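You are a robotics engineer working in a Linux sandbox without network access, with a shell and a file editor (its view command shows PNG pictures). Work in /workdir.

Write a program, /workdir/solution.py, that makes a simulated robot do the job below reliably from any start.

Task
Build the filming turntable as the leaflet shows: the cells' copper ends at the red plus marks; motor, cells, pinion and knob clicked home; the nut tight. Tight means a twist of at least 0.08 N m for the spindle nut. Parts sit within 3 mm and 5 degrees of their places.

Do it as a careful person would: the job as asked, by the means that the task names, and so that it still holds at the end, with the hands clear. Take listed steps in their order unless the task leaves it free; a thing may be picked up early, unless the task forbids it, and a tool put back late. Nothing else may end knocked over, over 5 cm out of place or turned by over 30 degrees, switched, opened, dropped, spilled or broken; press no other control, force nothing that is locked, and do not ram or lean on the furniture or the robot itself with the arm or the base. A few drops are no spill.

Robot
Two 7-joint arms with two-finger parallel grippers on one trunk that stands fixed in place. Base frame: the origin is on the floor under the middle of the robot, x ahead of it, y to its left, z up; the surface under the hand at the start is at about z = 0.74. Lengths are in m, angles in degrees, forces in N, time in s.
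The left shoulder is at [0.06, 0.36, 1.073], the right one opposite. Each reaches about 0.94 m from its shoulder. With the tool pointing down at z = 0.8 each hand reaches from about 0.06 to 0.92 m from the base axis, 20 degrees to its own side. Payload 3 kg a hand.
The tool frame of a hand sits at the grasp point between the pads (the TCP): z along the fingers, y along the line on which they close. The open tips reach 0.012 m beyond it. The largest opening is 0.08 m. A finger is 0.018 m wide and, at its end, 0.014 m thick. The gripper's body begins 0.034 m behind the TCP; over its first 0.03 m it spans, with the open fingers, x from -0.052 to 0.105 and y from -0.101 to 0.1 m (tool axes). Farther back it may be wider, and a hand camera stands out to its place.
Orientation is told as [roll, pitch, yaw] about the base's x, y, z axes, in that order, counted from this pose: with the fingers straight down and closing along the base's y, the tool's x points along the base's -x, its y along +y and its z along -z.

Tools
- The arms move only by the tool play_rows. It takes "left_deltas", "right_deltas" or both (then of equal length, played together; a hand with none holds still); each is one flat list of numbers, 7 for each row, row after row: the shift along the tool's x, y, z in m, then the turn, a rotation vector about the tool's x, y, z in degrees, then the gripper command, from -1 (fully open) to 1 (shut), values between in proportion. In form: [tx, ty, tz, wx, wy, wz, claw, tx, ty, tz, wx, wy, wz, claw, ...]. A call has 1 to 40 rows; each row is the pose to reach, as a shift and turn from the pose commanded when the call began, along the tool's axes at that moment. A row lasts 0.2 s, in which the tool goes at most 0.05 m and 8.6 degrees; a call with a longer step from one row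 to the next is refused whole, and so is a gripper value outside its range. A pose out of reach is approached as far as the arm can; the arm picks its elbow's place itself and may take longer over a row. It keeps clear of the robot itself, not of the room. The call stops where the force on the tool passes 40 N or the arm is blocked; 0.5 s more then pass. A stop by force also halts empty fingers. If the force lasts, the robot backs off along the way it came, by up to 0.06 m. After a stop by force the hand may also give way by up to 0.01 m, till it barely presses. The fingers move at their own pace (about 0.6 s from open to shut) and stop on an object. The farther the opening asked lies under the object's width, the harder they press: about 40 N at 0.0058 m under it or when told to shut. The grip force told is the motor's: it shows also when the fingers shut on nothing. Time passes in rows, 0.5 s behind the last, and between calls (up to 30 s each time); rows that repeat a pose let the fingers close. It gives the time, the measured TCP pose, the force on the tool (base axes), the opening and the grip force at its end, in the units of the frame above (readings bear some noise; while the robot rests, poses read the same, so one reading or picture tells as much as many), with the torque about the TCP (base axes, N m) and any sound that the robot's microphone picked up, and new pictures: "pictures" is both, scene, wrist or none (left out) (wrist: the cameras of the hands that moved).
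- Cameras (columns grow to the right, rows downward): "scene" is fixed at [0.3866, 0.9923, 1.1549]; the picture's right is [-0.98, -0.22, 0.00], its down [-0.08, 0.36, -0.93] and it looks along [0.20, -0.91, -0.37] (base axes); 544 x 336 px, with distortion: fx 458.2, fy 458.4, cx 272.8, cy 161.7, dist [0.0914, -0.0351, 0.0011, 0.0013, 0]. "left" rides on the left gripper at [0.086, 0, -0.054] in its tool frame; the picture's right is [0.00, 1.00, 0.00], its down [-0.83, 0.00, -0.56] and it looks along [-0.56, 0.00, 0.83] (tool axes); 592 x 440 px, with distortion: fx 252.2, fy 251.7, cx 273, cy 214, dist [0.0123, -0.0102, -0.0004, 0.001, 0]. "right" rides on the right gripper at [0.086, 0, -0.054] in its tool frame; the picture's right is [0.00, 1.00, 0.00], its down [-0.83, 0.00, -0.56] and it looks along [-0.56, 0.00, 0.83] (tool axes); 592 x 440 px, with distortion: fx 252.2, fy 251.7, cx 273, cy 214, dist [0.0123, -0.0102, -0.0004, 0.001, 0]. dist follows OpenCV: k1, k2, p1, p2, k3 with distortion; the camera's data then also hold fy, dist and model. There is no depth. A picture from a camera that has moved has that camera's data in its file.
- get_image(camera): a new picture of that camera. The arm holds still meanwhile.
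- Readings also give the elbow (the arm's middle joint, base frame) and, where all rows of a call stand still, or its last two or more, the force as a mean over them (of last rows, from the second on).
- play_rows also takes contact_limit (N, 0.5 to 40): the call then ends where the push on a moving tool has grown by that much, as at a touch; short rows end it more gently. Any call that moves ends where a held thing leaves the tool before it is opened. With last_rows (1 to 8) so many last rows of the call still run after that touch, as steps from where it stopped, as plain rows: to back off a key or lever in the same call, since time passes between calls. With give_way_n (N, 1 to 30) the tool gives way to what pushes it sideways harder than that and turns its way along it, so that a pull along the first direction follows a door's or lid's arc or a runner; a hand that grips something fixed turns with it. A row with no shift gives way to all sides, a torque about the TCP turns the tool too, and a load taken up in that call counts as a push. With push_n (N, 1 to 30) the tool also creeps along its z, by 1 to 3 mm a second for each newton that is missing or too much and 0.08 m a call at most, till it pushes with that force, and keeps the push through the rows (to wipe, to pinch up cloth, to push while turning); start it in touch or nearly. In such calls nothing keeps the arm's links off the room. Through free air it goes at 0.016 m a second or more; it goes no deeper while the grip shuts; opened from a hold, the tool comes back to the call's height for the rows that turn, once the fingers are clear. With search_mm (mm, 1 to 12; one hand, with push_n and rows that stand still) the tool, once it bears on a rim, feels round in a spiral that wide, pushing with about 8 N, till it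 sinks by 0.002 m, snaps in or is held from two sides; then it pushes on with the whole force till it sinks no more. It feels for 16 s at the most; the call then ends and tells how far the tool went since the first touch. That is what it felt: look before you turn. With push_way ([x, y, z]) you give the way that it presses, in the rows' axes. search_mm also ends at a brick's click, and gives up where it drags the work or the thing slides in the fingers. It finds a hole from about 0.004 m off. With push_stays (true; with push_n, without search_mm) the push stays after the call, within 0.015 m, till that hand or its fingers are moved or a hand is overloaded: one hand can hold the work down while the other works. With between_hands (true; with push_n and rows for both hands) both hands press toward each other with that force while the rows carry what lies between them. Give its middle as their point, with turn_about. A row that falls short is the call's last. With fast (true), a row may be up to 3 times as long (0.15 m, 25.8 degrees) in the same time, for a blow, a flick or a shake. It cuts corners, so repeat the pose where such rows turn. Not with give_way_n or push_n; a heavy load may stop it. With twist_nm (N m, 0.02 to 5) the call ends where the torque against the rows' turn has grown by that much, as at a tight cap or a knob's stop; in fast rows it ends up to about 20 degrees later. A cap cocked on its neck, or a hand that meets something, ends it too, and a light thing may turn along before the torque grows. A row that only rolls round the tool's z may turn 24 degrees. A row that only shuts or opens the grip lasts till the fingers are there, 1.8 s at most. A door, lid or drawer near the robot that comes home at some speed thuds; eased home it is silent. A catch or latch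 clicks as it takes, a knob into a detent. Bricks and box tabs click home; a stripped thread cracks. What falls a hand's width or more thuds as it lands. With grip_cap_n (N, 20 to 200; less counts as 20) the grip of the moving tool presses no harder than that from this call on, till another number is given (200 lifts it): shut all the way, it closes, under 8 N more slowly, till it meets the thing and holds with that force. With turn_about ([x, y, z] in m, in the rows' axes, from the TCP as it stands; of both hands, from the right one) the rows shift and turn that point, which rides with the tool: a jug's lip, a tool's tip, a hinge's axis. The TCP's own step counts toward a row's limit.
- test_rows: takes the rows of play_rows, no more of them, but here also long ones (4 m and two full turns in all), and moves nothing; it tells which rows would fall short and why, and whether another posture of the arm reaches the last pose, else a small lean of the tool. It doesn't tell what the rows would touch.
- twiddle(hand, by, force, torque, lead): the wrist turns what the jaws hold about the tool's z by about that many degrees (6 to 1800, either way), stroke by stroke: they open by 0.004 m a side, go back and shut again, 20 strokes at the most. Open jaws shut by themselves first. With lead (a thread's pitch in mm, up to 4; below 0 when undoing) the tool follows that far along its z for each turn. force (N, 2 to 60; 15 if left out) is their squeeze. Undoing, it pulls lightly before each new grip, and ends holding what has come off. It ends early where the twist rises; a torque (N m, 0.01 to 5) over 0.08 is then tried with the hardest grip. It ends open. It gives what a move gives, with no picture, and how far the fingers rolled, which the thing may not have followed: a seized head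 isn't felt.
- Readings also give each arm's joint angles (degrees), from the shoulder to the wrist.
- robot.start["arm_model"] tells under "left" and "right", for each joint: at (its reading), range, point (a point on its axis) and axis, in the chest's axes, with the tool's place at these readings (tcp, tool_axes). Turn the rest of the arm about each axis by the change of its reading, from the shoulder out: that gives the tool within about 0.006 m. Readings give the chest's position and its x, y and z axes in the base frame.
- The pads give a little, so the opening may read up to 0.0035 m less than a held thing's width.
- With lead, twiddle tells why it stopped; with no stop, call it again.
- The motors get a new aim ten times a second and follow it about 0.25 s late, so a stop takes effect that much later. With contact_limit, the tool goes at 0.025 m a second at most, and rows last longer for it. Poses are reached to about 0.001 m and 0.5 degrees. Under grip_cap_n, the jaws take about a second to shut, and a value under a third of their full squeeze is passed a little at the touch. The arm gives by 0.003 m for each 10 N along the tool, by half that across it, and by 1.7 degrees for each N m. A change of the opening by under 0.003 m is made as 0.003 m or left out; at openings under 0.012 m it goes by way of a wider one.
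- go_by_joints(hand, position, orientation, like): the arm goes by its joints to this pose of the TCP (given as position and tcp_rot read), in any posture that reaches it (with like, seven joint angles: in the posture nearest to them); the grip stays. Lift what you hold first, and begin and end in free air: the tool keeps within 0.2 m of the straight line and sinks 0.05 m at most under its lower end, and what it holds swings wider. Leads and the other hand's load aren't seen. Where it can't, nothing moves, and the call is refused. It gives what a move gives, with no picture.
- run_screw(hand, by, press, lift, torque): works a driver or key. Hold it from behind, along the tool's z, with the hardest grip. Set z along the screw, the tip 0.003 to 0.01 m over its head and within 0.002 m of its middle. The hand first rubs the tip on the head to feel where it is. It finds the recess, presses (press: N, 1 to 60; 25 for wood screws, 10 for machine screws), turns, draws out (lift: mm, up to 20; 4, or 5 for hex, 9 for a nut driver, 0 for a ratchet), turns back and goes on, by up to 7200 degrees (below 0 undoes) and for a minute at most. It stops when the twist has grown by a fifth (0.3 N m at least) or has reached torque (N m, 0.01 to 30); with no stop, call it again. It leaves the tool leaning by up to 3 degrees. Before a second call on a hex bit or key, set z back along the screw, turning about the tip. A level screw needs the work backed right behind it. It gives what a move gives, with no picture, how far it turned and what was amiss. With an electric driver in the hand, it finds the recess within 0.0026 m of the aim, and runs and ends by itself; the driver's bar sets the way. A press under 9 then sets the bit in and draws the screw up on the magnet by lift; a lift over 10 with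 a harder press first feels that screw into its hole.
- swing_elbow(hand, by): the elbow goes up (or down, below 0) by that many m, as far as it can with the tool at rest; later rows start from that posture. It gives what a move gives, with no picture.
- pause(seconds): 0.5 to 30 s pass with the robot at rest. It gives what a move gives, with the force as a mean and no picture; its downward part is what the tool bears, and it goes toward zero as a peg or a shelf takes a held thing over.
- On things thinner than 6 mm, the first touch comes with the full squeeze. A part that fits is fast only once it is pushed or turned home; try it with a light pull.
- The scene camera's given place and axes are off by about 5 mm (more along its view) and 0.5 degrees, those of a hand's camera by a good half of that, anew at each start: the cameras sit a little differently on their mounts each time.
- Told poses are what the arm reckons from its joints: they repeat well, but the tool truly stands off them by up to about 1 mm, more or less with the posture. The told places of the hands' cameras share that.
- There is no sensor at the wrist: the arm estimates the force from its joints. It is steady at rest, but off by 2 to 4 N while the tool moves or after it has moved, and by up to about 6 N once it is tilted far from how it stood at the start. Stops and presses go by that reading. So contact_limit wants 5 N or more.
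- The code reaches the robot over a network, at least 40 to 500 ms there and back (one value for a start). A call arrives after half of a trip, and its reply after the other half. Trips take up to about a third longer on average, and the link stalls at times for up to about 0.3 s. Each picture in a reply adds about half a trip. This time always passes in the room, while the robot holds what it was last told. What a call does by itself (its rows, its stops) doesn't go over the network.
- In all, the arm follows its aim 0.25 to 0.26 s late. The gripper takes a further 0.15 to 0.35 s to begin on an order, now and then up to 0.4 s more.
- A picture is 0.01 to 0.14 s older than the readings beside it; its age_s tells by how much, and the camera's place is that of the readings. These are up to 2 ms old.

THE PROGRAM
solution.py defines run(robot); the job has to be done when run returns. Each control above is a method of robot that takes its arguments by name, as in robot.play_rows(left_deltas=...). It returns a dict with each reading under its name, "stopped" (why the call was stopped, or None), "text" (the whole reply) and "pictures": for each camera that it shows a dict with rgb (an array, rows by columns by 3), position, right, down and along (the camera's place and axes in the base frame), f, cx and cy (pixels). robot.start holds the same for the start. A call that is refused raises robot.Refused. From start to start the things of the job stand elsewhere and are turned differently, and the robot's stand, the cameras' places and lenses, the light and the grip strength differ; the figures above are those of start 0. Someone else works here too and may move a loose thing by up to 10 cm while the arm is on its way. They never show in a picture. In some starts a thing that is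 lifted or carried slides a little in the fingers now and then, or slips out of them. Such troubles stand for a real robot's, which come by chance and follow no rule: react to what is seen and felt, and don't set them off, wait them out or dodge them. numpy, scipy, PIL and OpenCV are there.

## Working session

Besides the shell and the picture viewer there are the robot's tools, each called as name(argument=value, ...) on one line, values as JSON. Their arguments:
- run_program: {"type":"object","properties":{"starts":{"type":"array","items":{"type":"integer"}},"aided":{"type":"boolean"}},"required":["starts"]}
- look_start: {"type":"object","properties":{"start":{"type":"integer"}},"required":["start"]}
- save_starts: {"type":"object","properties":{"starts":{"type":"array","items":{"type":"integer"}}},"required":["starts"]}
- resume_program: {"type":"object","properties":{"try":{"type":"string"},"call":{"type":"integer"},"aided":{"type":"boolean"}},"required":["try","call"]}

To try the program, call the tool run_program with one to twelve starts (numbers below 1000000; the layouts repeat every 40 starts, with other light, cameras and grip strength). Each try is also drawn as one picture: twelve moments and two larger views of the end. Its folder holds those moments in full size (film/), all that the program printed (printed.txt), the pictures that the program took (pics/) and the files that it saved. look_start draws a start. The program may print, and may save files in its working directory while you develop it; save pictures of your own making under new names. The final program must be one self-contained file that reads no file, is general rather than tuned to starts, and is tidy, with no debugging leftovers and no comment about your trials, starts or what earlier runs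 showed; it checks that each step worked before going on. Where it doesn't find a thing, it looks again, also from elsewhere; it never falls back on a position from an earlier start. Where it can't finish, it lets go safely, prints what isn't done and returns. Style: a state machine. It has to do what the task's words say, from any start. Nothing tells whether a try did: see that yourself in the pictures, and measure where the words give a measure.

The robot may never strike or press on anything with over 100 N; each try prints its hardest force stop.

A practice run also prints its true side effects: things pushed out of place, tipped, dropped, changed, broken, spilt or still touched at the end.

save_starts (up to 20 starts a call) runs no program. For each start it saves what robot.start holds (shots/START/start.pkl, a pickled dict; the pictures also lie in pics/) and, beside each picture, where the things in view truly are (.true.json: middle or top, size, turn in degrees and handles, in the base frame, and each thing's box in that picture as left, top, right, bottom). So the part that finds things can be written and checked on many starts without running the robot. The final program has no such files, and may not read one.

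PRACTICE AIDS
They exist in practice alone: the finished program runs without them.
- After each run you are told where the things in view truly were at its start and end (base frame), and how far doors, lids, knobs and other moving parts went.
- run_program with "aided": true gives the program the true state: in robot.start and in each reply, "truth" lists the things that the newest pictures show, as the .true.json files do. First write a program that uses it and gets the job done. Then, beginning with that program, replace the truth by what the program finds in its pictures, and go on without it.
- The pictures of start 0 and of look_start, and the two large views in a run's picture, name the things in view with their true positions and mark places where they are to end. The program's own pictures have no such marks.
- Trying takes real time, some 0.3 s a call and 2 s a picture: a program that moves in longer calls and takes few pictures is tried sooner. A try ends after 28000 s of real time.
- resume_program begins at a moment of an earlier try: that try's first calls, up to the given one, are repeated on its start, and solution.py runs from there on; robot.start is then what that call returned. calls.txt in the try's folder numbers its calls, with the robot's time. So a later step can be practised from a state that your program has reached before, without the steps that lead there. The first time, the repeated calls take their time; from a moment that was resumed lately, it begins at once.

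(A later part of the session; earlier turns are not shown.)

```bash
cd /workdir && cat src/40_arm.py src/45_scene.py
```

```text
# ---------------------------------------------------------------------------------------------
# The arms
# ---------------------------------------------------------------------------------------------

FINGERS_DOWN = np.diag([-1.0, 1.0, -1.0])
FULL_OPENING = 80.0
CAMERA_PLACE = np.array([86.0, 0, -54])
CAMERA_ALONG = np.array([-0.5625, 0, 0.8268])
WRIST_BACK, WRIST_ASIDE = 207.0, 88.0
STRIDE = 40.0               # the length of a row on long ways
TOUCH, GIVE_WAY = 6, 2      # N
CLEAR_HEIGHT = 930.0
PARKED = (400, 360, 1100), (0, -39, 0, 150, 0, 68, 0)       # the tool's place, and the joint angles
READY = (580, 360, 1030), (0, -2, 0, 127, 0, 55, 0)


def hand_rotation(yaw, pitch=0.0):
    """Fingers down; the camera looks toward the yaw, and a positive pitch raises it."""
    return turn(Z * yaw) @ turn(Y * pitch) @ FINGERS_DOWN


def looking_pose(target, distance, rotation):
    return frame(target - rotation @ (CAMERA_ALONG * distance + CAMERA_PLACE), rotation)


class Mishap(Exception):
    """A move through free air did not get there."""


class Arm:
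    """One arm with its hand and camera. It keeps track of the pose that was last commanded."""

    def __init__(self, robot, side):
        self.robot, self.side = robot, side
        self.sign = 1 if side == 'left' else -1
        model = robot.start['arm_model'][side]
        self.shoulder = 1000 * (np.array(robot.start['chest position']) + model['point'][0])
        self.wall = np.inf          # how far out to its side it may meet a wall
        self.lens = Lens()
        self.read(robot.start)
        self.aim, self.aim_readings = self.tool, 1
        self.asked_opening = min(self.opening, FULL_OPENING)
        self.parked, self.failures = False, []
        self.clicks = 0             # heard as parts go home, less the pops of those that come out again

    def read(self, reply):
        angles = reply[self.side + '_tcp_rot']
        rotation = Rotation.from_euler('xyz', angles, degrees=True).as_matrix() @ FINGERS_DOWN
        self.tool = frame(1000 * np.array(reply[self.side + '_position']), rotation)
        self.opening = 1000 * reply[self.side + '_gripper_width']
        self.elbow = 1000 * np.array(reply[self.side + '_elbow'])
        self.text, self.stopped = reply['text'], reply['stopped']

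    def call(self, name, **arguments):
        reply = getattr(self.robot, name)(**arguments)
        self.read(reply)
        self.parked = False
        self.listen(reply)
        return reply

    def listen(self, reply):
        heard = ' '.join(line for line in reply['text'].splitlines() if line.startswith('heard'))
        self.clicks += heard.count('snap') + heard.count('click') - heard.count('pop')

    def forget_aim(self):
        self.aim, self.aim_readings = self.tool, 0

    def twist(self, poses):
        """The wrist's turn from the middle of its travel, and the yaw of that middle."""
        x, z = poses[..., :3, 0], poses[..., :3, 2]
        level = x + (z - Z) * x[..., 2:] / (1 - z[..., 2:])
        middle = heading(poses[..., :3, 3] - self.shoulder) - 45 * self.sign
        return wrap(heading(-level) - middle), middle

    def effort(self, poses):
        """A cost for each pose: it grows toward the arm's limits, and near poses that went wrong."""
        wrists = poses[:, :3, 3] - WRIST_BACK * poses[:, :3, 2]
        span = wrists - self.shoulder
        along = np.sum(span * poses[:, :3, 2], axis=1)
        stretch = np.hypot(np.sqrt(np.sum(span * span, axis=1) - along ** 2) - WRIST_ASIDE, along)
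        strain = np.max([(stretch - 560) / 148, (420 - stretch) / 130,
                         (self.sign * wrists[:, 1] - self.wall + 200) / 90,
                         (np.abs(self.twist(poses)[0]) - 70) / 80], axis=0).clip(0)
        costs = np.where(strain < 1, 4 * strain ** 3, np.inf)
        for failed in self.failures:
            apart = np.linalg.norm((poses - failed)[:, :3] * (1, 1, 1, 0.01), axis=(1, 2))
            costs += 4 * ramp(apart, 0.9, 0.2)
        return costs

    def path(self, poses, step, turn_step=8.0):
        """Poses, a row apart, from the aim through the given ones. Each of these lasts two rows."""
        def split(pose):
            return np.r_[pose[:3, 3], turn_vector(swing(-Z, pose[:3, 2])), sum(self.twist(pose))]

        last = split(self.aim)
        for pose in poses:
            change = split(pose) - last
            count = max(np.linalg.norm(change[:3]) / step, (np.linalg.norm(change[3:6]) + abs(change[6])) / turn_step)
            for share in np.linspace(0, 1, int(np.ceil(count)) + 1)[1:]:
                state = last + share * change
                yield frame(state[:3], turn(state[3:6]) @ hand_rotation(state[6]))
            last = last + change
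            yield pose

    def play(self, poses, **options):
        """One call of rows. False if it was stopped or fell short."""
        back, rows = inverse(self.aim), []
        for pose in poses:
            relative = back @ pose
            rows += [*relative[:3, 3] / 1000, *turn_vector(relative[:3, :3]),
                     1 - 2 * self.asked_opening / FULL_OPENING]
        self.call('play_rows', **{self.side + '_deltas': [float(v) for v in rows]}, **options)
        if self.stopped or 'out of reach' in self.text or 'push_n' in options:
            self.forget_aim()
            return not self.stopped and 'out of reach' not in self.text
        self.aim = poses[-1]
        self.steady_aim()
        return True

    def steady_aim(self):
        """Brings the aim toward the mean of the poses read at it."""
        error = self.tool[:3, 3] - self.aim[:3, 3]
        self.aim_readings = self.aim_readings + 1 if np.linalg.norm(error) < 2 else 1
        share = 1 / min(self.aim_readings, 8)
        off = turn(share * turn_vector(self.tool[:3, :3] @ self.aim[:3, :3].T))
        self.aim = frame(self.aim[:3, 3] + share * error, off @ self.aim[:3, :3])

    def raise_elbow(self):
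        """The elbow sags sideways as the hand turns; it is brought back before it can meet the room."""
        across = unit(np.cross(Z, self.tool[:3, 3] - WRIST_BACK * self.tool[:3, 2] - self.shoulder))
        if not -100 < self.sign * (self.elbow - self.shoulder) @ across < 40:
            self.call('swing_elbow', hand=self.side, by=0.12)
            self.forget_aim()

    def move(self, *poses, opening=None, step=STRIDE):
        """Goes through the poses in straight lines, in free air."""
        if opening is not None:
            self.asked_opening = float(np.clip(opening, 0, FULL_OPENING))
        rows = list(self.path(poses, step))
        for batch in np.array_split(rows, np.ceil(len(rows) / 16)):
            done, why = self.play(batch), self.stopped or 'out of reach'
            done = done or not self.stopped and np.linalg.norm((self.tool - batch[-1])[:3] * (60, 60, 60, 1)) < 8
            if step == STRIDE:
                self.raise_elbow()
            if not done:
                self.failures += [] if 'held thing' in why else [poses[-1]]
                raise Mishap(f'the {self.side} hand did not get there: {why}')

    def feel(self, pose, step):
        """Goes slowly toward the pose, and stops at a touch."""
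        rows = list(self.path([pose], step))
        for batch in np.array_split(rows, np.ceil(len(rows) / 40)):
            if not self.play(batch, contact_limit=TOUCH):
                break

    def travel(self, pose, terrain, load=np.empty((0, 3)), opening=None):
        """Goes up as far as the hand and its load need to clear everything, across, and down."""
        cloud = np.vstack([hand_cloud(0, FULL_OPENING)[::2], load])
        lift = np.clip(20 - terrain.gaps(np.array([self.aim, *self.path([pose], 12)]), cloud)[:, -1].min(), 0, 200)
        corners = [shifted(self.aim, Z * lift), shifted(pose, Z * lift)] if lift else []
        self.move(*corners, pose, opening=opening)

    def set_opening(self, opening):
        self.asked_opening = float(np.clip(opening, 0, FULL_OPENING))
        if not self.play([self.aim] * 4):
            self.play([self.aim] * 4)

    def lift(self, rise, step=15.0):
        """Draws straight up, as far as that goes."""
        top = shifted(self.aim, Z * rise)
        if rise > 0 and not self.play(list(self.path([top], step))) and self.stopped:
            self.play(list(self.path([top], step)))

    def press(self, force, poses=None, **options):
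        """Pushes straight down, through the poses if any are given."""
        self.play(poses or [self.aim] * 8, push_n=force, push_way=[float(v) for v in -self.aim[2, :3]], **options)

    def bear_down(self, force):
        """Pushes straight down and gives way sideways, so that nothing is wedged or shoved."""
        self.press(force, give_way_n=GIVE_WAY)

    def twiddle(self, by, lead, torque):
        """Turns the thing between the fingers, and gives the angle by which they rolled."""
        reply = self.call('twiddle', hand=self.side, by=float(by), lead=lead, torque=torque)
        self.asked_opening = 0 if self.opening < NUT.solids[0].radius * 2 + 2 else self.opening
        self.forget_aim()
        return reply.get('fingers rolled', 0)

    def take_posture(self, place, angles):
        """Goes by the joints, which also puts the elbow right; failing that, in a straight line."""
        self.lift(CLEAR_HEIGHT - self.aim[2, 3], STRIDE)
        place = np.multiply(place, (1, self.sign, 1))
        try:
            self.call('go_by_joints', hand=self.side, position=(place / 1000).tolist(), orientation=[0, 0, 0],
                      like=list(angles))
            self.forget_aim()
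        except self.robot.Refused:
            self.move(frame(place, hand_rotation(0)))
        if self.stopped:
            raise Mishap(f'the {self.side} arm did not get there: {self.stopped}')

    def park(self):
        if not self.parked:
            self.take_posture(*PARKED)
            self.parked = True

    def look(self):
        reply = self.robot.get_image(camera=self.side)
        self.listen(reply)
        return View(reply['pictures'][self.side], self.lens, self.tool, self.opening)


# ---------------------------------------------------------------------------------------------
# What is known of the bench
# ---------------------------------------------------------------------------------------------

@dataclass(eq=False)
class Part:
    kind: Kind
    pose: np.ndarray
    troubles: int = 0
    shifts: int = 0             # how often it has been set down elsewhere
    looks: tuple = ()           # the tool's poses from which it has been looked at


@dataclass(eq=False)
class Seat:
    kind: Kind
    pose: np.ndarray            # in the housing's frame
    taken: bool = False
    clicks: int = 0             # less pops, heard while its part was put in
    tight: bool = False         # its part has been felt to be screwed tight
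    forced: int = 0             # how often its part has been given the last push or turn


class Scene:
    """The board, the housing with what has been built into it, and the loose parts."""

    def __init__(self, board, housing, shoulders):
        self.board, self.housing, self.assembly, self.loose = board, housing, HOUSING, []
        self.seats = [Seat(kind, pose) for kind in LEAFLET_ORDER for pose in kind.seats]
        self.vain = {kind: [] for kind in LEAFLET_ORDER}        # places that proved not to hold it
        on_board = carry(inverse(board), np.dstack([PLAN, PLAN[..., 0] * 0]))
        self.bench = ((np.min([np.linalg.norm(PLAN - shoulder[:2], axis=2) for shoulder in shoulders], axis=0) < 920)
                      & (on_board[..., 0] < 270) & (np.abs(on_board[..., 1]) < BENCH_HALF - 60))

    def free_seats(self, kind):
        return [seat for seat in self.seats if seat.kind is kind and not seat.taken]

    def next_kind(self):
        return next((seat.kind for seat in self.seats if not seat.taken), None)

    def build(self, part, seat):
        self.loose.remove(part)
        seat.taken = True
        self.assembly = Shape(self.assembly.solids + seat.kind.shape.at(seat.pose), HOUSING.spacing, HOUSING.patch)

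    def doubt(self, kind, places):
        """How often each place has proved not to hold the kind."""
        return sum((np.linalg.norm(places[..., :2] - vain[:2], axis=-1) < 15 for vain in self.vain[kind]), 0)

    def rename(self, part, kind):
        """The part has proved to be of this kind. True if the one that was taken for that may be the other."""
        others = [other for other in self.loose if other.kind is kind]
        for other in others:
            other.kind = part.kind
        part.kind = kind
        return any(not self.doubt(other.kind, other.pose[:3, 3]) for other in others)

    def refresh_around(self, part, views):
        for other in self.loose:
            if other is not part and np.linalg.norm((other.pose - part.pose)[:3, 3]) < 70:
                seen = spot_part(other.kind, views, other.pose[:3, 3])
                if seen.quality > 0.2 and np.linalg.norm((seen.pose - part.pose)[:3, 3]) > 12:
                    other.pose = seen.pose

    def follow_housing(self, views):
        """Takes over the housing's pose from close views. False if they don't show it near where it was."""
        known = level_frame(*self.housing[:2, 3], BOARD_Z, heading(self.housing[:3, 0]))
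        for step in (1, 3):
            turns = [known @ level_frame(0, 0, 0, 1.2 * step * k) for k in range(-2, 3)]
            rough = match(self.assembly, views, turns, lattice(step, 5 * step, 5 * step, 0))[0].pose
            change = fit(self.assembly, views, lambda v, _: nudged(rough, v), (2, 2, 0.7, 0.2, 0.2, 1))
            if rate(self.assembly, views, nudged(rough, change)).quality > 0.22:
                self.housing = nudged(rough, change)
                return True
        return False

    def find_housing(self, views):
        """The same from far views, wherever it has gone."""
        if not self.follow_housing(best_views(views, self.housing[:3, 3], 3, 80)):
            housing = spot_housing(views)
            if housing is None:
                return False
            self.housing = housing
        return True

    def fixtures(self):
        return SLAB.at(self.board) + HOLDERS.at(self.board)

    def solids(self, without=None):
        parts = [part for part in self.loose if part is not without]
        return (self.fixtures() + self.assembly.at(self.housing)
                + [solid for part in parts for solid in part.kind.shape.at(part.pose)])

    def cover(self, centre, without=None):
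        """What might hide a thing at this place."""
        return Shape([solid for solid in self.solids(without)
                      if np.linalg.norm(solid.pose[:3, 3] - centre) < np.linalg.norm(solid.half) + 60])

    def terrain(self, without=None):
        return Terrain(self.solids(without) + LEAFLET.at(self.board) + WALLS.at(self.board))

    def blobs(self, kind, views, count):
        """The places where the kind's paint stands out most, apart from things that are known."""
        family = NEUTRALS if kind.paint in NEUTRALS else (kind.paint,)
        known = Shape([solid for solid in self.fixtures() + self.assembly.at(self.housing) if solid.paint in family]
                      + [solid for part in self.loose for solid in part.kind.shape.at(part.pose)]
                      + LEAFLET.at(self.board))
        plan = from_above(views, lambda view: view.paint(kind.paint).clip(0) * view.beside(known, np.eye(4)),
                          BOARD_Z + 8)
        radius = kind.shape.solids[0].radius
        plan = disc_mean(plan, radius) - disc_mean(plan, 2 * radius + 6)
        plan *= self.bench * 0.5 ** self.doubt(kind, PLAN)
        least = max(0.06, 0.3 * plan.max())
        return [np.array([x, y, BOARD_Z + 6]) for x, y in peaks(plan, count, kind.shape.radius + radius, least)]

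    def sight(self, kind, views, place):
        """The sighting of a part at a blob. In the housing it may lie higher up along the line of sight."""
        views = best_views(views, place, 2)
        rises = (0, 20, 40) if np.linalg.norm((place - self.housing[:3, 3])[:2]) < 130 else (0,)
        sight = views[0].eye - place
        return max((spot_part(kind, views, place + sight * rise / sight[2]) for rise in rises),
                   key=lambda sighting: sighting.evidence)

    def search_housing(self, kind, views):
        """The likeliest pose of a grey or black part in or on the housing, where it makes no blob."""
        terrain, spots = self.terrain(), carry(self.housing, lattice(3, 126, 90, 0))
        spots[:, 2] = terrain.widened[(*terrain.cells(spots).T, 3)] + np.ptp(kind.shape.cloud[:, 2]) / 2
        spots = np.vstack([spots, carry(self.housing @ kind.seats[0], lattice(1.5, 3, 3, 9))])
        middle, found = self.housing[:3, 3] + Z * 25, []
        views = best_views(views, middle, 2, 80)
        for axis in directions(30, 90 if kind.reversible else 180):
            scores = sum(view.agreement(kind.shape, axis_frame(middle, axis), spots - middle)[0] for view in views)
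            scores = (scores - np.median(scores)) * 0.7 ** self.doubt(kind, spots)
            found.append((scores.max(), axis_frame(spots[scores.argmax()], axis)))
        return max(found, key=lambda pair: pair[0])[1]

    def take_stock(self, views):
        """Finds the loose parts anew: one kind after another, and the look-alikes together."""
        self.loose = []
        plain = sorted(set(LEAFLET_ORDER) - set(LOOK_ALIKES), key=lambda kind: -kind.shape.radius)
        for group in [[kind] for kind in plain] + [LOOK_ALIKES]:
            wanted = [kind for kind in group for _ in self.free_seats(kind)]
            kind = self.next_kind() if self.next_kind() in group else group[0]
            places = self.blobs(kind, views, len(wanted)) if wanted else []
            seen = [{kind: self.sight(kind, views, place) for kind in set(wanted)} for place in places]
            kinds = max(itertools.permutations(wanted, len(seen)),
                        key=lambda kinds: sum(sightings[kind].quality - 0.1 * self.doubt(kind, place)
                                              for sightings, kind, place in zip(seen, kinds, places)))
            self.loose += [Part(kind, sightings[kind].pose) for sightings, kind in zip(seen, kinds)]

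        kind = self.next_kind()
        others = [part for part in self.loose if part.kind is not kind]
        doubt = min((self.doubt(kind, part.pose[:3, 3]) for part in self.loose if part.kind is kind), default=9)
        if kind and kind.paint in NEUTRALS and doubt:
            inside = Part(kind, self.search_housing(kind, views))
            if self.doubt(kind, inside.pose[:3, 3]) < doubt:
                self.loose = others + [inside]


class Terrain:
    """The height of all things as seen from above, widened by each of the margins."""

    CORNER, SIZE = PLAN[0, 0].astype(int), (PLAN[-1, -1] - PLAN[0, 0]).astype(int)
    MARGINS = (1, 2, 4, 8, 14)
    CROWDING = np.array([np.inf, 7.0, 2.0, 1.0, 0.3, 0.0])

    def __init__(self, solids):
        heights = np.full(self.SIZE, TABLE_Z, np.float32)
        for solid in solids:
            middle, reach = solid.pose[:2, 3], (np.abs(solid.pose[:3, :3]) @ solid.half)[:2] + 1
            (x0, y0), (x1, y1) = self.cells(middle - reach), self.cells(middle + reach)
            ground = np.mgrid[x0:x1, y0:y1].reshape(2, -1).T + self.CORNER - middle
            eye, inward = np.array([*middle, 1e6]), inverse(solid.pose)
            rays = np.column_stack([ground / 1e6, np.full(len(ground), -1.0)]) @ inward[:3, :3].T
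            tops = 1e6 - solid.hit(carry(inward, eye), rays).reshape(x1 - x0, y1 - y0)
            heights[x0:x1, y0:y1] = np.maximum(heights[x0:x1, y0:y1], tops)
        self.heights, widened = heights, []
        for more in np.diff(self.MARGINS, prepend=0):
            heights = cv2.dilate(heights, cv2.getStructuringElement(cv2.MORPH_ELLIPSE, (2 * more + 1,) * 2))
            widened.append(heights)
        self.widened = np.dstack(widened)

    def cells(self, points):
        return np.clip(points[..., :2] - self.CORNER + 0.5, 0, self.SIZE - 1).astype(int)

    def gaps(self, poses, cloud):
        """For each pose and margin, how far the cloud stays above everything."""
        points = cloud @ poses[:, :3, :3].transpose(0, 2, 1) + poses[:, None, :3, 3]
        cells = self.cells(points)
        return (points[..., 2:] - self.widened[cells[..., 0], cells[..., 1]]).min(axis=1)

    def crowding(self, poses, cloud):
        """A cost for each pose: infinite where the cloud would touch, 0 where it has ample room."""
        return self.CROWDING[np.sum(self.gaps(poses, cloud) > 0.7, axis=1)]

    def free_spots(self, radius):
        """Places on the board that have nothing within the radius."""
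        flat = np.uint8(np.abs(self.heights - BOARD_Z) < 0.5)
        room = cv2.distanceTransform(flat, cv2.DIST_L2, 5)[::20, ::20]
        return np.argwhere(room > radius) * 20 + self.CORNER
```

```bash
cd /workdir && cat src/50_plan.py
```

```text
# ---------------------------------------------------------------------------------------------
# Planning
# ---------------------------------------------------------------------------------------------

PICK_GAP, RELEASE_GAP = 4.0, 2.5
SPINS = np.array([level_frame(0, 0, 0, yaw) for yaw in range(0, 360, 10)])


@dataclass
class Hold:
    """A way to hold a part: the tool's pose in the part's frame, and the width between the pads."""
    pose: np.ndarray
    width: float
    cost: float = 0.0


@dataclass
class Goals:
    """Poses that would do for a part, what each costs, and the seat that each stands for."""
    poses: np.ndarray
    costs: np.ndarray
    seats: list
    gap: float = RELEASE_GAP
    slant: float = 52
    roll: float = 20


@dataclass
class Move:
    cost: float
    arm: Arm
    hold: Hold
    grasp: np.ndarray           # the tool's pose at the pick
    place: np.ndarray           # the part's pose at the end, in the housing's frame
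    seat: Seat                  # None where the part is only set down


@lru_cache(maxsize=None)
def holds(kind, makeshift=False):
    """The holds square across a part, and on request those that only serve to shift it."""
    grips = [(level, 0, 0, 0.2 * rank) for rank, level in enumerate(kind.levels)]
    if makeshift:
        grips += [(sign * level, sign * skew, side, 1.5 + abs(side) / 4) for level, skew in kind.makeshift
                  for sign in (-1, 1) for side in ((0, -5, 5) if skew else (0,))]
    found = []
    for (level, skew, side, cost), pitch in itertools.product(grips, range(-180, 180, 5)):
        cos, sin = np.cos(np.radians(pitch)), abs(np.sin(np.radians(pitch)))
        if skew and (sin < 0.7 or pitch % 10):
            continue
        deepest = (level - kind.floor - 9 * sin) / cos if cos > 0.6 else 7
        rotation = turn(X * skew) @ hand_rotation(0, pitch)
        width = round(np.ptp(kind.shape.cloud @ rotation[:, 1])) if skew else kind.width
        found += [Hold(frame(Z * level + rotation @ (side, 0, beyond - FINGER_TIP), rotation), width,
                       cost + 0.3 * (7 - beyond))
                  for beyond in sorted({min(option, deepest) for option in (7, 5.5, 4, 2)})
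                  if beyond >= 3.5 * sin * sin]
    return found


def efforts(arm, hold, goals):
    """What each goal costs with this hold, apart from crowding."""
    tools = goals.poses @ hold.pose
    lean = angle_between(tools[:, :3, 2], -Z)
    roll = np.abs(90 - angle_between(tools[:, :3, 1], Z))
    fits = (lean <= goals.slant) & (roll <= goals.roll)
    costs = np.full(len(tools), np.inf)
    if fits.any():
        costs[fits] = (goals.costs + lean / 15 + roll / 8)[fits] + arm.effort(tools[fits])
    return costs


def best_goal(arm, hold, goals, terrain, bound=np.inf):
    """The cost and the index of the best goal for this hold, or (inf, None)."""
    costs, cloud = efforts(arm, hold, goals), hand_cloud(hold.width, hold.width + 2 * goals.gap)
    best, order = (np.inf, None), np.argsort(costs)
    for first in range(0, len(order), 8):
        batch = order[first:first + 8]
        batch = batch[costs[batch] < min(bound, best[0])]
        if not len(batch):
            break
        totals = costs[batch] + terrain.crowding(goals.poses[batch] @ hold.pose, cloud)
        if totals.min() < best[0]:
            best = totals.min(), batch[totals.argmin()]
    return best


def pick_goals(pose):
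    return Goals(pose @ SPINS, np.zeros(len(SPINS)), [None] * len(SPINS), gap=PICK_GAP)


def seat_goals(kind, scene):
    """The part in any of its free seats, best with the camera looking in over the housing."""
    flips = [np.eye(4)] + [frame(0, turn(Y * 180))] * (kind.lies and kind.reversible)
    seats, poses = zip(*((seat, scene.housing @ seat.pose @ flip @ spin)
                         for seat in scene.free_seats(kind) for flip in flips for spin in SPINS))
    poses = np.array(poses)
    inward = (scene.housing - poses)[:, :3, 3] * (1, 1, 0)
    facing = np.sum(np.cross(poses[:, :3, 1], Z) * inward, axis=1)
    return Goals(poses, (1 - np.clip(facing / 50, -1, 1)) * 0.6, seats, slant=kind.slant, roll=6)


def resting_pose(kind, spot, yaw, tilt):
    attitude = level_frame(0, 0, 0, yaw) @ frame(0, turn(Y * tilt))
    return shifted(attitude, (*spot, BOARD_Z - carry(attitude, kind.shape.cloud)[:, 2].min()))


def clears_board(kind, hold):
    tools = resting_pose(kind, (0, 0), 0, 90 * kind.lies) @ SPINS @ hold.pose
    cloud = hand_cloud(hold.width, hold.width + 2 * PICK_GAP)
    return (cloud @ tools[:, 2, :3].T + tools[:, 2, 3]).min(axis=0).max() > BOARD_Z + 0.8


def rest_goals(part, seats, terrain, arms):
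    """The part set down on the board; the costs include those of taking it on to a seat."""
    kind, onward = part.kind, []
    for arm in arms:
        best = np.inf, None
        for hold in holds(kind):
            cost = hold.cost + best_goal(arm, hold, seats, terrain, best[0] - hold.cost)[0]
            if cost < best[0] and clears_board(kind, hold):
                best = cost, hold
        onward += [(arm, *best)] if best[1] else []

    def later(pose):
        return min((cost + best_goal(arm, hold, pick_goals(pose), terrain)[0] for arm, cost, hold in onward),
                   default=np.inf)

    spots = terrain.free_spots(kind.shape.radius + 12)
    farthest = np.max([np.linalg.norm(spots - arm.shoulder[:2], axis=1) for arm in arms], axis=0)
    bother = 3 * ramp(farthest, 660, 860) + np.linalg.norm(spots - part.pose[:2, 3], axis=1) / 300
    chosen = []
    for k in np.argsort(bother):
        if len(chosen) < 12 and all(np.linalg.norm(spots[k] - spots[other]) > 45 for other in chosen):
            chosen.append(k)

    # A part that is let go at a slant falls level; one that should stand may be laid down as a last resort.
    tilts = {tilt: abs(abs(tilt) - 90) / 8 + 12 * (not kind.lies)
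             for tilt in range(-180, 180, 10) if abs(abs(tilt) - 90) <= 30}
    tilts.update({} if kind.lies else {tilt: abs(tilt) / 8 for tilt in range(-40, 41, 10)})
    poses, costs = [], []
    for k in chosen:
        standing = 0 if kind.lies else later(resting_pose(kind, spots[k], 0, 0))
        for yaw in range(0, 360, 20):
            lying = {side: later(resting_pose(kind, spots[k], yaw, 90 * side)) if kind.lies else 0
                     for side in (-1, 1)}
            poses += [resting_pose(kind, spots[k], yaw, tilt) for tilt in tilts]
            costs += [bother[k] / 3 + cost + standing + lying[1 if tilt > 0 else -1] for tilt, cost in tilts.items()]
    return Goals(np.reshape(poses, (-1, 4, 4)), np.array(costs), [None] * len(poses))


def plan_move(part, scene, arms, candidates, goals, terrain, bound=40):
    """The easiest way for one of the arms to take the part to one of the goals, or None."""
    picks, least_goal, best = pick_goals(part.pose), goals.costs.min(initial=np.inf), None
    options = [(hold.cost + 0.5 * arm.parked + efforts(arm, hold, picks).min(), arm, hold)
               for arm in arms for hold in candidates]
    for least, arm, hold in sorted(options, key=lambda option: option[0]):
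        if least + least_goal >= bound:
            break
        cost = hold.cost + 0.5 * arm.parked
        pick_cost, pick = best_goal(arm, hold, picks, terrain, bound - cost - least_goal)
        if pick is not None:
            goal_cost, goal = best_goal(arm, hold, goals, terrain, bound - cost - pick_cost)
            if cost + pick_cost + goal_cost < bound:
                bound = cost + pick_cost + goal_cost
                best = Move(bound, arm, hold, picks.poses[pick] @ hold.pose,
                            inverse(scene.housing) @ goals.poses[goal], goals.seats[goal])
    return best


def plan_part(part, scene, arms, patience):
    """Takes the part to its seat, or first to a better place if that saves more than the patience."""
    terrain, seats = scene.terrain(part), seat_goals(part.kind, scene)
    direct = plan_move(part, scene, arms, holds(part.kind), seats, terrain)
    if direct and direct.cost < 5 + patience:
        return direct
    rests = rest_goals(part, seats, terrain, arms)
    return plan_move(part, scene, arms, holds(part.kind, True), rests, terrain,
                     direct.cost - patience if direct else 40) or direct


def plan_set_down(part, held, move, scene, arms):
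    """The move, changed so that it ends on the board; failing that, where it began."""
    terrain, hold = scene.terrain(part), Hold(inverse(held), move.hold.width)
    rests = rest_goals(part, seat_goals(part.kind, scene), terrain, arms)
    best = best_goal(move.arm, hold, rests, terrain)[1]
    place = move.grasp @ held if best is None else rests.poses[best]
    return Move(0, move.arm, hold, move.grasp, inverse(scene.housing) @ place, None)


def viewpoints(arm, target, distance, terrain, cover, used):
    """Two poses from which the arm's camera sees the target from different sides, and their cost."""
    outward = heading(target - arm.shoulder)
    options = list(itertools.product((0, 40, 90), (0, 15, 30), range(0, 360, 20)))
    poses = np.array([looking_pose(target, distance + farther,
                                   turn(turn(Z * outward) @ Y * -lean) @ hand_rotation(outward + yaw))
                      for farther, lean, yaw in options])
    eyes = poses[:, :3, :3] @ CAMERA_PLACE + poses[:, :3, 3]
    around = target + lattice(8, 8, 8, 0) + Z * 4
    costs = arm.effort(poses) + np.array(options) @ (1 / 40, 1 / 15, 0)
    costs += np.where(terrain.gaps(poses, hand_cloud(FULL_OPENING, FULL_OPENING))[:, -1] > 15, 0, np.inf)
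    costs += 4 * ramp(angle_between(eyes - target, Z), 45, 70)
    costs += [5 * cover.hides(eye, around).mean() if cost < np.inf else 0 for eye, cost in zip(eyes, costs)]
    costs += sum(2 * ramp(np.linalg.norm(eyes - carry(pose, CAMERA_PLACE), axis=1), 50, 20) for pose in used)
    sights = unit(eyes - target)
    turning = angle_between(poses[:, :3, 0], arm.aim[:3, 0]) / 150
    pairs = (costs + turning)[:, None] + costs + 6 * ramp(sights @ sights.T, 0.76, 0.95) - sights @ sights.T
    first, second = np.unravel_index(pairs.argmin(), pairs.shape)
    return pairs.min(), poses[first], poses[second]
```

```bash
cd /workdir && cat src/60_builder.py
```

```text
# ---------------------------------------------------------------------------------------------
# The state machine
# ---------------------------------------------------------------------------------------------

STATIONS = ((500, 380, 20), (720, 380, 5), (720, 110, 5), (500, 110, 20))       # x, y, pitch
SURVEY_HEIGHT = 970.0
CALIBRATION_LOOKS = ((-40, 0, 190), (20, 0, 230), (80, 20, 200), (150, 0, 190))     # yaw, pitch, distance
LEAST_QUALITY = 0.12
EASED, GENTLE, FIRM, HARD = 4, 8, 24, 30    # N
SNUG_TWIST, TIGHT_TWIST = 0.1, 0.16         # N m
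THUMB_OPENING = 10.0
MOST_SETBACKS = 14


class State(Enum):
    SURVEY = auto()         # look over the bench and list the loose parts
    CHOOSE = auto()         # take the next step of the leaflet
    LOCATE = auto()         # look closely at the part
    PLAN = auto()           # choose arm, hold and seat
    PICK = auto()
    SET_DOWN = auto()       # put the part on the board, to take it anew
    ALIGN = auto()          # bring it over its seat, by sight
    INSERT = auto()         # let it in, by feel
    PRESS = auto()          # push it home
    THUMB = auto()          # the same from above, where it slides in the fingers
    SCREW = auto()
    TIGHTEN = auto()
    CHECK = auto()          # let go and see whether it sits right
    MEND = auto()           # press all that should click once more, as a click is missing
    RECOVER = auto()        # free the hand after a mishap
    FINISH = auto()
    DONE = auto()


class Builder:
    """Each state is the method of its name, which gives the next state."""

    def __init__(self, robot):
        self.robot = robot
        self.arms = [Arm(robot, side) for side in ('right', 'left')]
        self.scene = self.part = self.move = None
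        self.held = None            # the part's pose in the tool's frame, while it is held
        self.setbacks = 0           # since the last step that was done
        self.undone = []

    def run(self):
        state = State.SURVEY
        while state is not State.DONE:
            try:
                state = getattr(self, state.name.lower())()
            except Exception as mishap:         # whatever has gone wrong, the hand is freed first
                self.arm.forget_aim()
                state = self.setback(mishap, State.RECOVER)
        self.undone += [kind.name for kind in LEAFLET_ORDER if self.scene is None or self.scene.free_seats(kind)]
        print('Not done: ' + ', '.join(self.undone) if self.undone else 'The turntable is built.')

    def setback(self, what, then):
        print('Setback:', what)
        self.setbacks += 1
        if self.part is not None:
            self.part.troubles += 1
        if self.setbacks <= MOST_SETBACKS:
            return then
        return {1: State.RECOVER, 2: State.FINISH}.get(self.setbacks - MOST_SETBACKS, State.DONE)

    # Helpers ---------------------------------------------------------------------------------

    def use(self, arm, afresh=False):
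        for other in self.arms:
            if other is not arm:
                other.park()
        self.arm = arm
        if afresh or arm.parked:
            arm.take_posture(*READY)

    def holding(self):
        slack = 5.0 if self.move.seat is None else 2.5
        return self.held is not None and abs(self.arm.opening + PAD_GIVE - self.move.hold.width) < slack

    def clicks(self):
        """Books the clicks and pops that have been heard to the seat in hand, and gives its balance."""
        for arm in self.arms:
            self.move.seat.clicks, arm.clicks = self.move.seat.clicks + arm.clicks, 0
        return self.move.seat.clicks

    def click_missing(self):
        return self.clicks() < int(self.part.kind.clicks)

    def push_home(self, *forces):
        """Bears down with one force after another till the click is there, and eases off."""
        for force in forces:
            if self.click_missing():
                self.arm.bear_down(force)
        self.arm.bear_down(EASED)

    def load(self):
        return np.empty((0, 3)) if self.held is None else carry(self.held, self.part.kind.shape.cloud[::5])

    def goal(self):
        """The tool's pose that puts the held part where it is meant to go."""
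        return self.scene.housing @ self.move.place @ inverse(self.held)

    def rise(self):
        return self.arm.tool[2, 3] - self.goal()[2, 3]

    def look_down(self, pose, terrain, opening=None):
        """A view from beside the pose, where the camera has what is under the fingers straight below it."""
        load = self.load()
        poses = np.array([pose @ frame(X * -aside) for aside in (70, 50, 30, 0)])
        poses[:, 2, 3] = pose[2, 3]
        room = terrain.gaps(poses, np.vstack([hand_cloud(0, FULL_OPENING), load]))[:, -1]
        poses[:, 2, 3] += np.clip(12 - room, 0, 60)
        costs = self.arm.effort(poses) + np.clip(12 - room, 0, None) / 15 + np.arange(len(poses))
        self.arm.travel(poses[costs.argmin()], terrain, load, opening)
        return self.arm.look()

    def let_go(self):
        """Opens and draws straight up; the part is taken to stay where it is."""
        arm = self.arm
        if self.held is not None:
            centre, axis = (arm.tool @ self.held)[:3, [3, 2]].T
            self.part.pose, self.held = axis_frame(centre, axis), None
        arm.set_opening(max(arm.opening, self.move.hold.width + 2 * RELEASE_GAP))
        arm.lift(45)

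    def lose(self):
        return self.setback(f'the {self.part.kind.name} has slipped', State.RECOVER)

    # States ----------------------------------------------------------------------------------

    def survey(self):
        views, housing = [], None
        for arm in sorted(self.arms, key=lambda arm: arm is not self.arm):
            self.use(arm, afresh=True)
            seen = []
            for x, y, pitch in STATIONS + 25 * np.sin(self.setbacks * np.array([1.7, 2.9, 0])):
                arm.move(frame((x, y * arm.sign, SURVEY_HEIGHT), hand_rotation(0, pitch)), opening=FULL_OPENING)
                seen.append(arm.look())
            if not arm.lens.known:
                balance_white(seen)
                housing = spot_housing(seen)
                if housing is None:
                    return self.setback('no housing in sight', State.SURVEY)
                close, outward = [], heading(housing[:3, 3] - arm.shoulder)
                for yaw, pitch, distance in CALIBRATION_LOOKS:
                    target = np.r_[housing[:2, 3], BOARD_Z + 12]
                    arm.move(looking_pose(target, distance, hand_rotation(outward - arm.sign * yaw, pitch)))
                    close.append(arm.look())
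                housing = calibrate(close, housing)
                if rate(HOUSING, close, housing).quality < 2 * LEAST_QUALITY:
                    arm.lens = Lens()
                    return self.setback('the housing is not where it seemed', State.SURVEY)
                arm.lens.known = True
                for view in seen:
                    view.renew()
            views += seen
        if self.scene is None:
            self.scene = Scene(spot_board(views, housing), housing, [arm.shoulder for arm in self.arms])
            for arm in self.arms:
                arm.wall = arm.sign * self.scene.board[1, 3] + BENCH_HALF
        elif not self.scene.find_housing(views):
            return self.setback('no housing in sight', State.SURVEY)
        self.scene.take_stock(views)
        return State.CHOOSE

    def choose(self):
        kind = self.scene.next_kind()
        if kind is None:
            return State.FINISH
        parts = [part for part in self.scene.loose if part.kind is kind]
        if not parts:
            return self.setback(f'no {kind.name} in sight', State.SURVEY)
        self.part = min(parts, key=lambda part: (part.troubles + 3 * self.scene.doubt(kind, part.pose[:3, 3]),
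                                                 -part.pose[0, 3]))
        if self.part.troubles < 4:
            return State.LOCATE
        self.scene.vain[kind].append(self.part.pose[:3, 3])
        return State.SURVEY

    def locate(self):
        scene, part = self.scene, self.part
        centre, terrain = part.pose[:3, 3], scene.terrain()
        cover = scene.cover(centre, part)
        options = {arm: viewpoints(arm, centre, 130 + 0.8 * part.kind.shape.radius, terrain, cover, part.looks)
                   for arm in self.arms}
        self.use(min(options, key=lambda arm: options[arm][0] + arm.parked))
        views, poses = [], options[self.arm][1:]
        for pose in poses:
            self.arm.travel(pose, terrain, opening=FULL_OPENING)
            views.append(self.arm.look())
        part.looks += poses

        rivals = [kind for kind in LOOK_ALIKES if scene.free_seats(kind)] if part.kind in LOOK_ALIKES else [part.kind]
        seen = {kind: find_pose(kind, views, centre, cover) for kind in rivals}
        kind = max(seen, key=lambda kind: seen[kind].merit)
        if seen[kind].quality < max(LEAST_QUALITY, kind.sure * 0.8 ** scene.doubt(kind, centre)):
            scene.vain[part.kind].append(centre)
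            return self.setback(f'the {part.kind.name} is not where it was', State.SURVEY)
        part.pose = seen[kind].pose
        if kind is not part.kind:
            scene.vain[part.kind].append(centre)
            return self.setback(f'that is the {kind.name}', State.CHOOSE if scene.rename(part, kind) else State.SURVEY)
        scene.refresh_around(part, views)
        return State.PLAN

    def plan(self):
        self.move = plan_part(self.part, self.scene, self.arms, 2 * self.part.shifts)
        if self.move is None:
            return self.setback(f'no way to take the {self.part.kind.name}', State.CHOOSE)
        self.use(self.move.arm)
        if self.move.seat is not None and self.part.kind.blinds:
            terrain = self.scene.terrain()
            above = shifted(self.scene.housing @ self.move.place @ self.move.hold.pose, Z * 70)
            if not self.scene.follow_housing([self.look_down(above, terrain)]):
                return self.setback('the housing is not where it was', State.SURVEY)
        return State.PICK

    def pick(self):
        arm, part, hold, scene = self.arm, self.part, self.move.hold, self.scene
        shape, cover = part.kind.shape, scene.cover(part.pose[:3, 3], part)
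        pose = self.move.grasp @ inverse(hold.pose)
        views = [self.look_down(shifted(self.move.grasp, Z * 45), scene.terrain(), hold.width + 2 * PICK_GAP)]
        seen = follow(shape, views, pose, cover, reach=4, height=0.2, tilt=0.3)
        if seen.quality < LEAST_QUALITY:
            return self.setback(f'the {part.kind.name} has moved', State.LOCATE)

        grasp = seen.pose @ hold.pose
        clear = 6 + np.ptp(carry(pose, shape.cloud)[:, 2])
        arm.move(shifted(grasp, Z * max(clear, arm.aim[2, 3] - grasp[2, 3])), shifted(grasp, Z * clear))
        arm.feel(grasp, step=3)
        if np.linalg.norm(arm.tool[:3, 3] - grasp[:3, 3]) > 2.2:
            arm.failures.append(self.move.grasp)
            arm.lift(45)
            return self.setback(f'the fingers did not get down beside the {part.kind.name}', State.CHOOSE)

        views.append(arm.look())
        slant = abs(90 * part.kind.lies - angle_between(pose[:3, 2], Z))
        seen = follow(shape, views, seen.pose, cover, reach=2, height=1.5, tilt=0.3 + 0.15 * slant)
        if seen.quality < LEAST_QUALITY:
            arm.lift(45)
            return self.setback(f'the {part.kind.name} is not between the fingers', State.CHOOSE)
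        off = (seen.pose @ hold.pose - arm.tool)[:3, 3]
        if np.linalg.norm(off) > 1.2:
            arm.feel(shifted(arm.aim, off), step=1)
        self.held = squared(inverse(arm.tool) @ seen.pose, inverse(hold.pose))
        arm.set_opening(0)
        if not self.holding():
            arm.failures.append(self.move.grasp)
            self.let_go()
            return self.setback(f'no good grip on the {part.kind.name}', State.CHOOSE)
        if self.move.seat is None:
            return State.SET_DOWN
        off = self.goal()[:3, 3] - arm.tool[:3, 3]
        if (part.kind.clicks or part.kind.lead) and np.linalg.norm(off[:2]) < 2 and abs(off[2]) < part.kind.mouth:
            return State.SCREW if part.kind.lead else State.PRESS
        return State.ALIGN

    def set_down(self):
        arm, part = self.arm, self.part
        arm.lift(12, step=4)
        arm.travel(shifted(self.goal(), Z * 12), self.scene.terrain(part), self.load())
        arm.feel(shifted(self.goal(), -3 * Z), step=2)
        self.let_go()
        part.shifts += 1
        if self.setbacks > MOST_SETBACKS:
            return State.FINISH
        return State.LOCATE if part.shifts < 4 else self.setback('one more shift', State.LOCATE)

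    def align(self):
        arm, kind, scene = self.arm, self.part.kind, self.scene
        arm.lift(12, step=4)
        self.move.seat.clicks = min(self.clicks(), 0)
        views = [self.look_down(shifted(self.goal(), Z * (kind.entry + 30)), scene.terrain(self.part))]
        held = self.held
        for rise in (kind.entry + 6, kind.entry + 3):
            if not self.holding():
                return self.lose()
            self.held = follow_held(kind.shape, views, held)
            past = [view.without(kind.shape, view.tool @ self.held) for view in views]
            if not kind.blinds and not scene.follow_housing(past):
                return self.setback('the housing is not where it was', State.RECOVER)
            goal = self.goal()
            arm.move(shifted(goal, Z * max(rise, arm.aim[2, 3] - goal[2, 3])), shifted(goal, Z * rise), step=20)
            views += [arm.look()] if len(views) < 2 else []
        return State.INSERT

    def insert(self):
        arm, kind = self.arm, self.part.kind
        arm.feel(shifted(self.goal(), -Z), step=1.5)
        if self.rise() > kind.mouth and self.holding():
            arm.bear_down(GENTLE)
        if self.rise() > kind.mouth and self.holding():
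            arm.press(GENTLE, search_mm=3)
        if not self.holding():
            return self.lose()
        if self.rise() <= kind.mouth:
            return State.SCREW if kind.lead else State.PRESS
        arm.lift(25)
        return self.setback(f'the {kind.name} did not go in', State.RECOVER if self.part.troubles % 2 else State.ALIGN)

    def press(self):
        arm, kind = self.arm, self.part.kind
        if kind.clicks:
            self.push_home(GENTLE, FIRM)
            self.let_go()
            return State.THUMB if self.click_missing() else State.CHECK
        if self.rise() > 1.2:
            arm.bear_down(GENTLE)
        if self.rise() > 1.2 and not kind.lies:
            about = arm.aim @ self.held
            arm.press(GENTLE, [about @ level_frame(0, 0, 0, 12 * share) @ inverse(self.held)
                               for share in np.sin(np.linspace(0, 2 * np.pi, 17))])
        return State.CHECK

    def thumb(self):
        arm = self.arm
        lowest = np.array([9 * np.clip(-20 * arm.aim[2, 0], -1, 1), 0, FINGER_TIP])
        pose = shifted(arm.aim, self.part.pose[:3, 3] - carry(arm.aim, lowest))
        arm.move(shifted(pose, Z * 20), opening=THUMB_OPENING, step=5)
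        arm.feel(pose, step=2)
        self.push_home(FIRM, HARD)
        arm.lift(40)
        self.move.seat.forced += 1
        return State.CHECK

    def screw(self):
        """Runs the nut down. The hand lags behind it, so its rise is reckoned from the turns."""
        arm, kind, rise = self.arm, self.part.kind, self.rise()
        for _ in range(4):
            rise -= arm.twiddle(900, kind.lead, SNUG_TWIST) * kind.lead / 360
            stopped = arm.stopped
            arm.feel(shifted(arm.aim, Z * (max(rise, 0) - self.rise())), step=1.5)
            if stopped:
                break
        if not stopped or 'twist' not in stopped:
            return State.CHECK
        if rise < 3:
            return State.TIGHTEN
        arm.twiddle(-900, -kind.lead, 2 * TIGHT_TWIST)
        return self.setback(f'the {kind.name} binds', State.ALIGN) if self.holding() else State.CHECK

    def tighten(self):
        """Bears down, so that the housing can't turn along, and turns till the twist is there."""
        arm, seat = self.arm, self.move.seat
        arm.set_opening(0)
        if self.holding():
            arm.bear_down(GENTLE)
            arm.press(GENTLE, [arm.aim @ level_frame(0, 0, 0, angle) for angle in range(1, 16)],
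                      twist_nm=SNUG_TWIST if seat.forced else TIGHT_TWIST)
            seat.tight = 'torque grew' in (arm.stopped or '')
            seat.forced += 1
        return State.CHECK

    def check(self):
        arm, part, scene, seat, kind = self.arm, self.part, self.scene, self.move.seat, self.part.kind
        if self.held is not None:
            self.let_go()
        arm.set_opening(FULL_OPENING)
        views = [arm.look(), self.look_down(arm.aim, scene.terrain())]
        if not scene.follow_housing([view.without(kind.shape, part.pose) for view in views]) and not kind.blinds:
            return self.setback('the housing is not where it was', State.SURVEY)
        meant = scene.housing @ self.move.place
        seen = follow(kind.shape, views, meant, scene.cover(meant[:3, 3], part), reach=4, height=3, tilt=3)
        off = (seen.pose - meant)[:3, 3]
        if (seen.quality < LEAST_QUALITY or np.linalg.norm(off) > 2.6 or np.linalg.norm(off[:2]) > kind.leeway
                or angle_between(seen.pose[:3, 2], meant[:3, 2]) > 5):
            return self.setback(f'the {kind.name} does not sit right', State.LOCATE)
        if kind.clicks and self.click_missing() and seat.forced < 2:
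            return self.setback(f'the {kind.name} has not clicked', State.LOCATE)
        if kind.lead and not seat.tight:
            return self.setback(f'the {kind.name} is not tight', State.LOCATE)
        scene.build(part, seat)
        self.setbacks = 0
        return State.MEND if self.click_missing() else State.CHOOSE

    def mend(self):
        arm, scene, terrain = self.arm, self.scene, self.scene.terrain()
        for seat in reversed([seat for seat in scene.seats if seat.taken and seat.kind.clicks]):
            place = scene.housing @ seat.pose
            top = carry(place, seat.kind.shape.cloud)[:, 2].max()
            poses = frame((*place[:2, 3], top + FINGER_TIP + 2), hand_rotation(0)) @ SPINS
            costs = arm.effort(poses) + terrain.crowding(poses, hand_cloud(0, THUMB_OPENING))
            if self.click_missing() and costs.min() < np.inf:
                arm.travel(shifted(poses[costs.argmin()], Z * 10), terrain, opening=THUMB_OPENING)
                arm.feel(shifted(poses[costs.argmin()], -6 * Z), step=2)
                self.push_home(FIRM, HARD)
                arm.lift(45)
        if self.click_missing():
            self.undone.append(f'a click is missing since the {self.part.kind.name} was put in')
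        return State.CHOOSE

    def recover(self):
        arm = self.arm
        if arm.opening < 3 or arm.asked_opening > 0:
            self.held = None
        arm.lift(min(30, CLEAR_HEIGHT - arm.aim[2, 3]))
        if self.held is None:
            return State.SURVEY if self.setbacks <= MOST_SETBACKS else State.FINISH
        self.move = plan_set_down(self.part, self.held, self.move, self.scene, self.arms)
        return State.SET_DOWN

    def finish(self):
        if self.held is not None:
            self.arm.feel(shifted(self.arm.aim, Z * (TABLE_Z - self.arm.aim[2, 3])), step=4)
            self.let_go()
        for arm in self.arms:
            arm.park()
        return State.DONE


def run(robot):
    Builder(robot).run()
```

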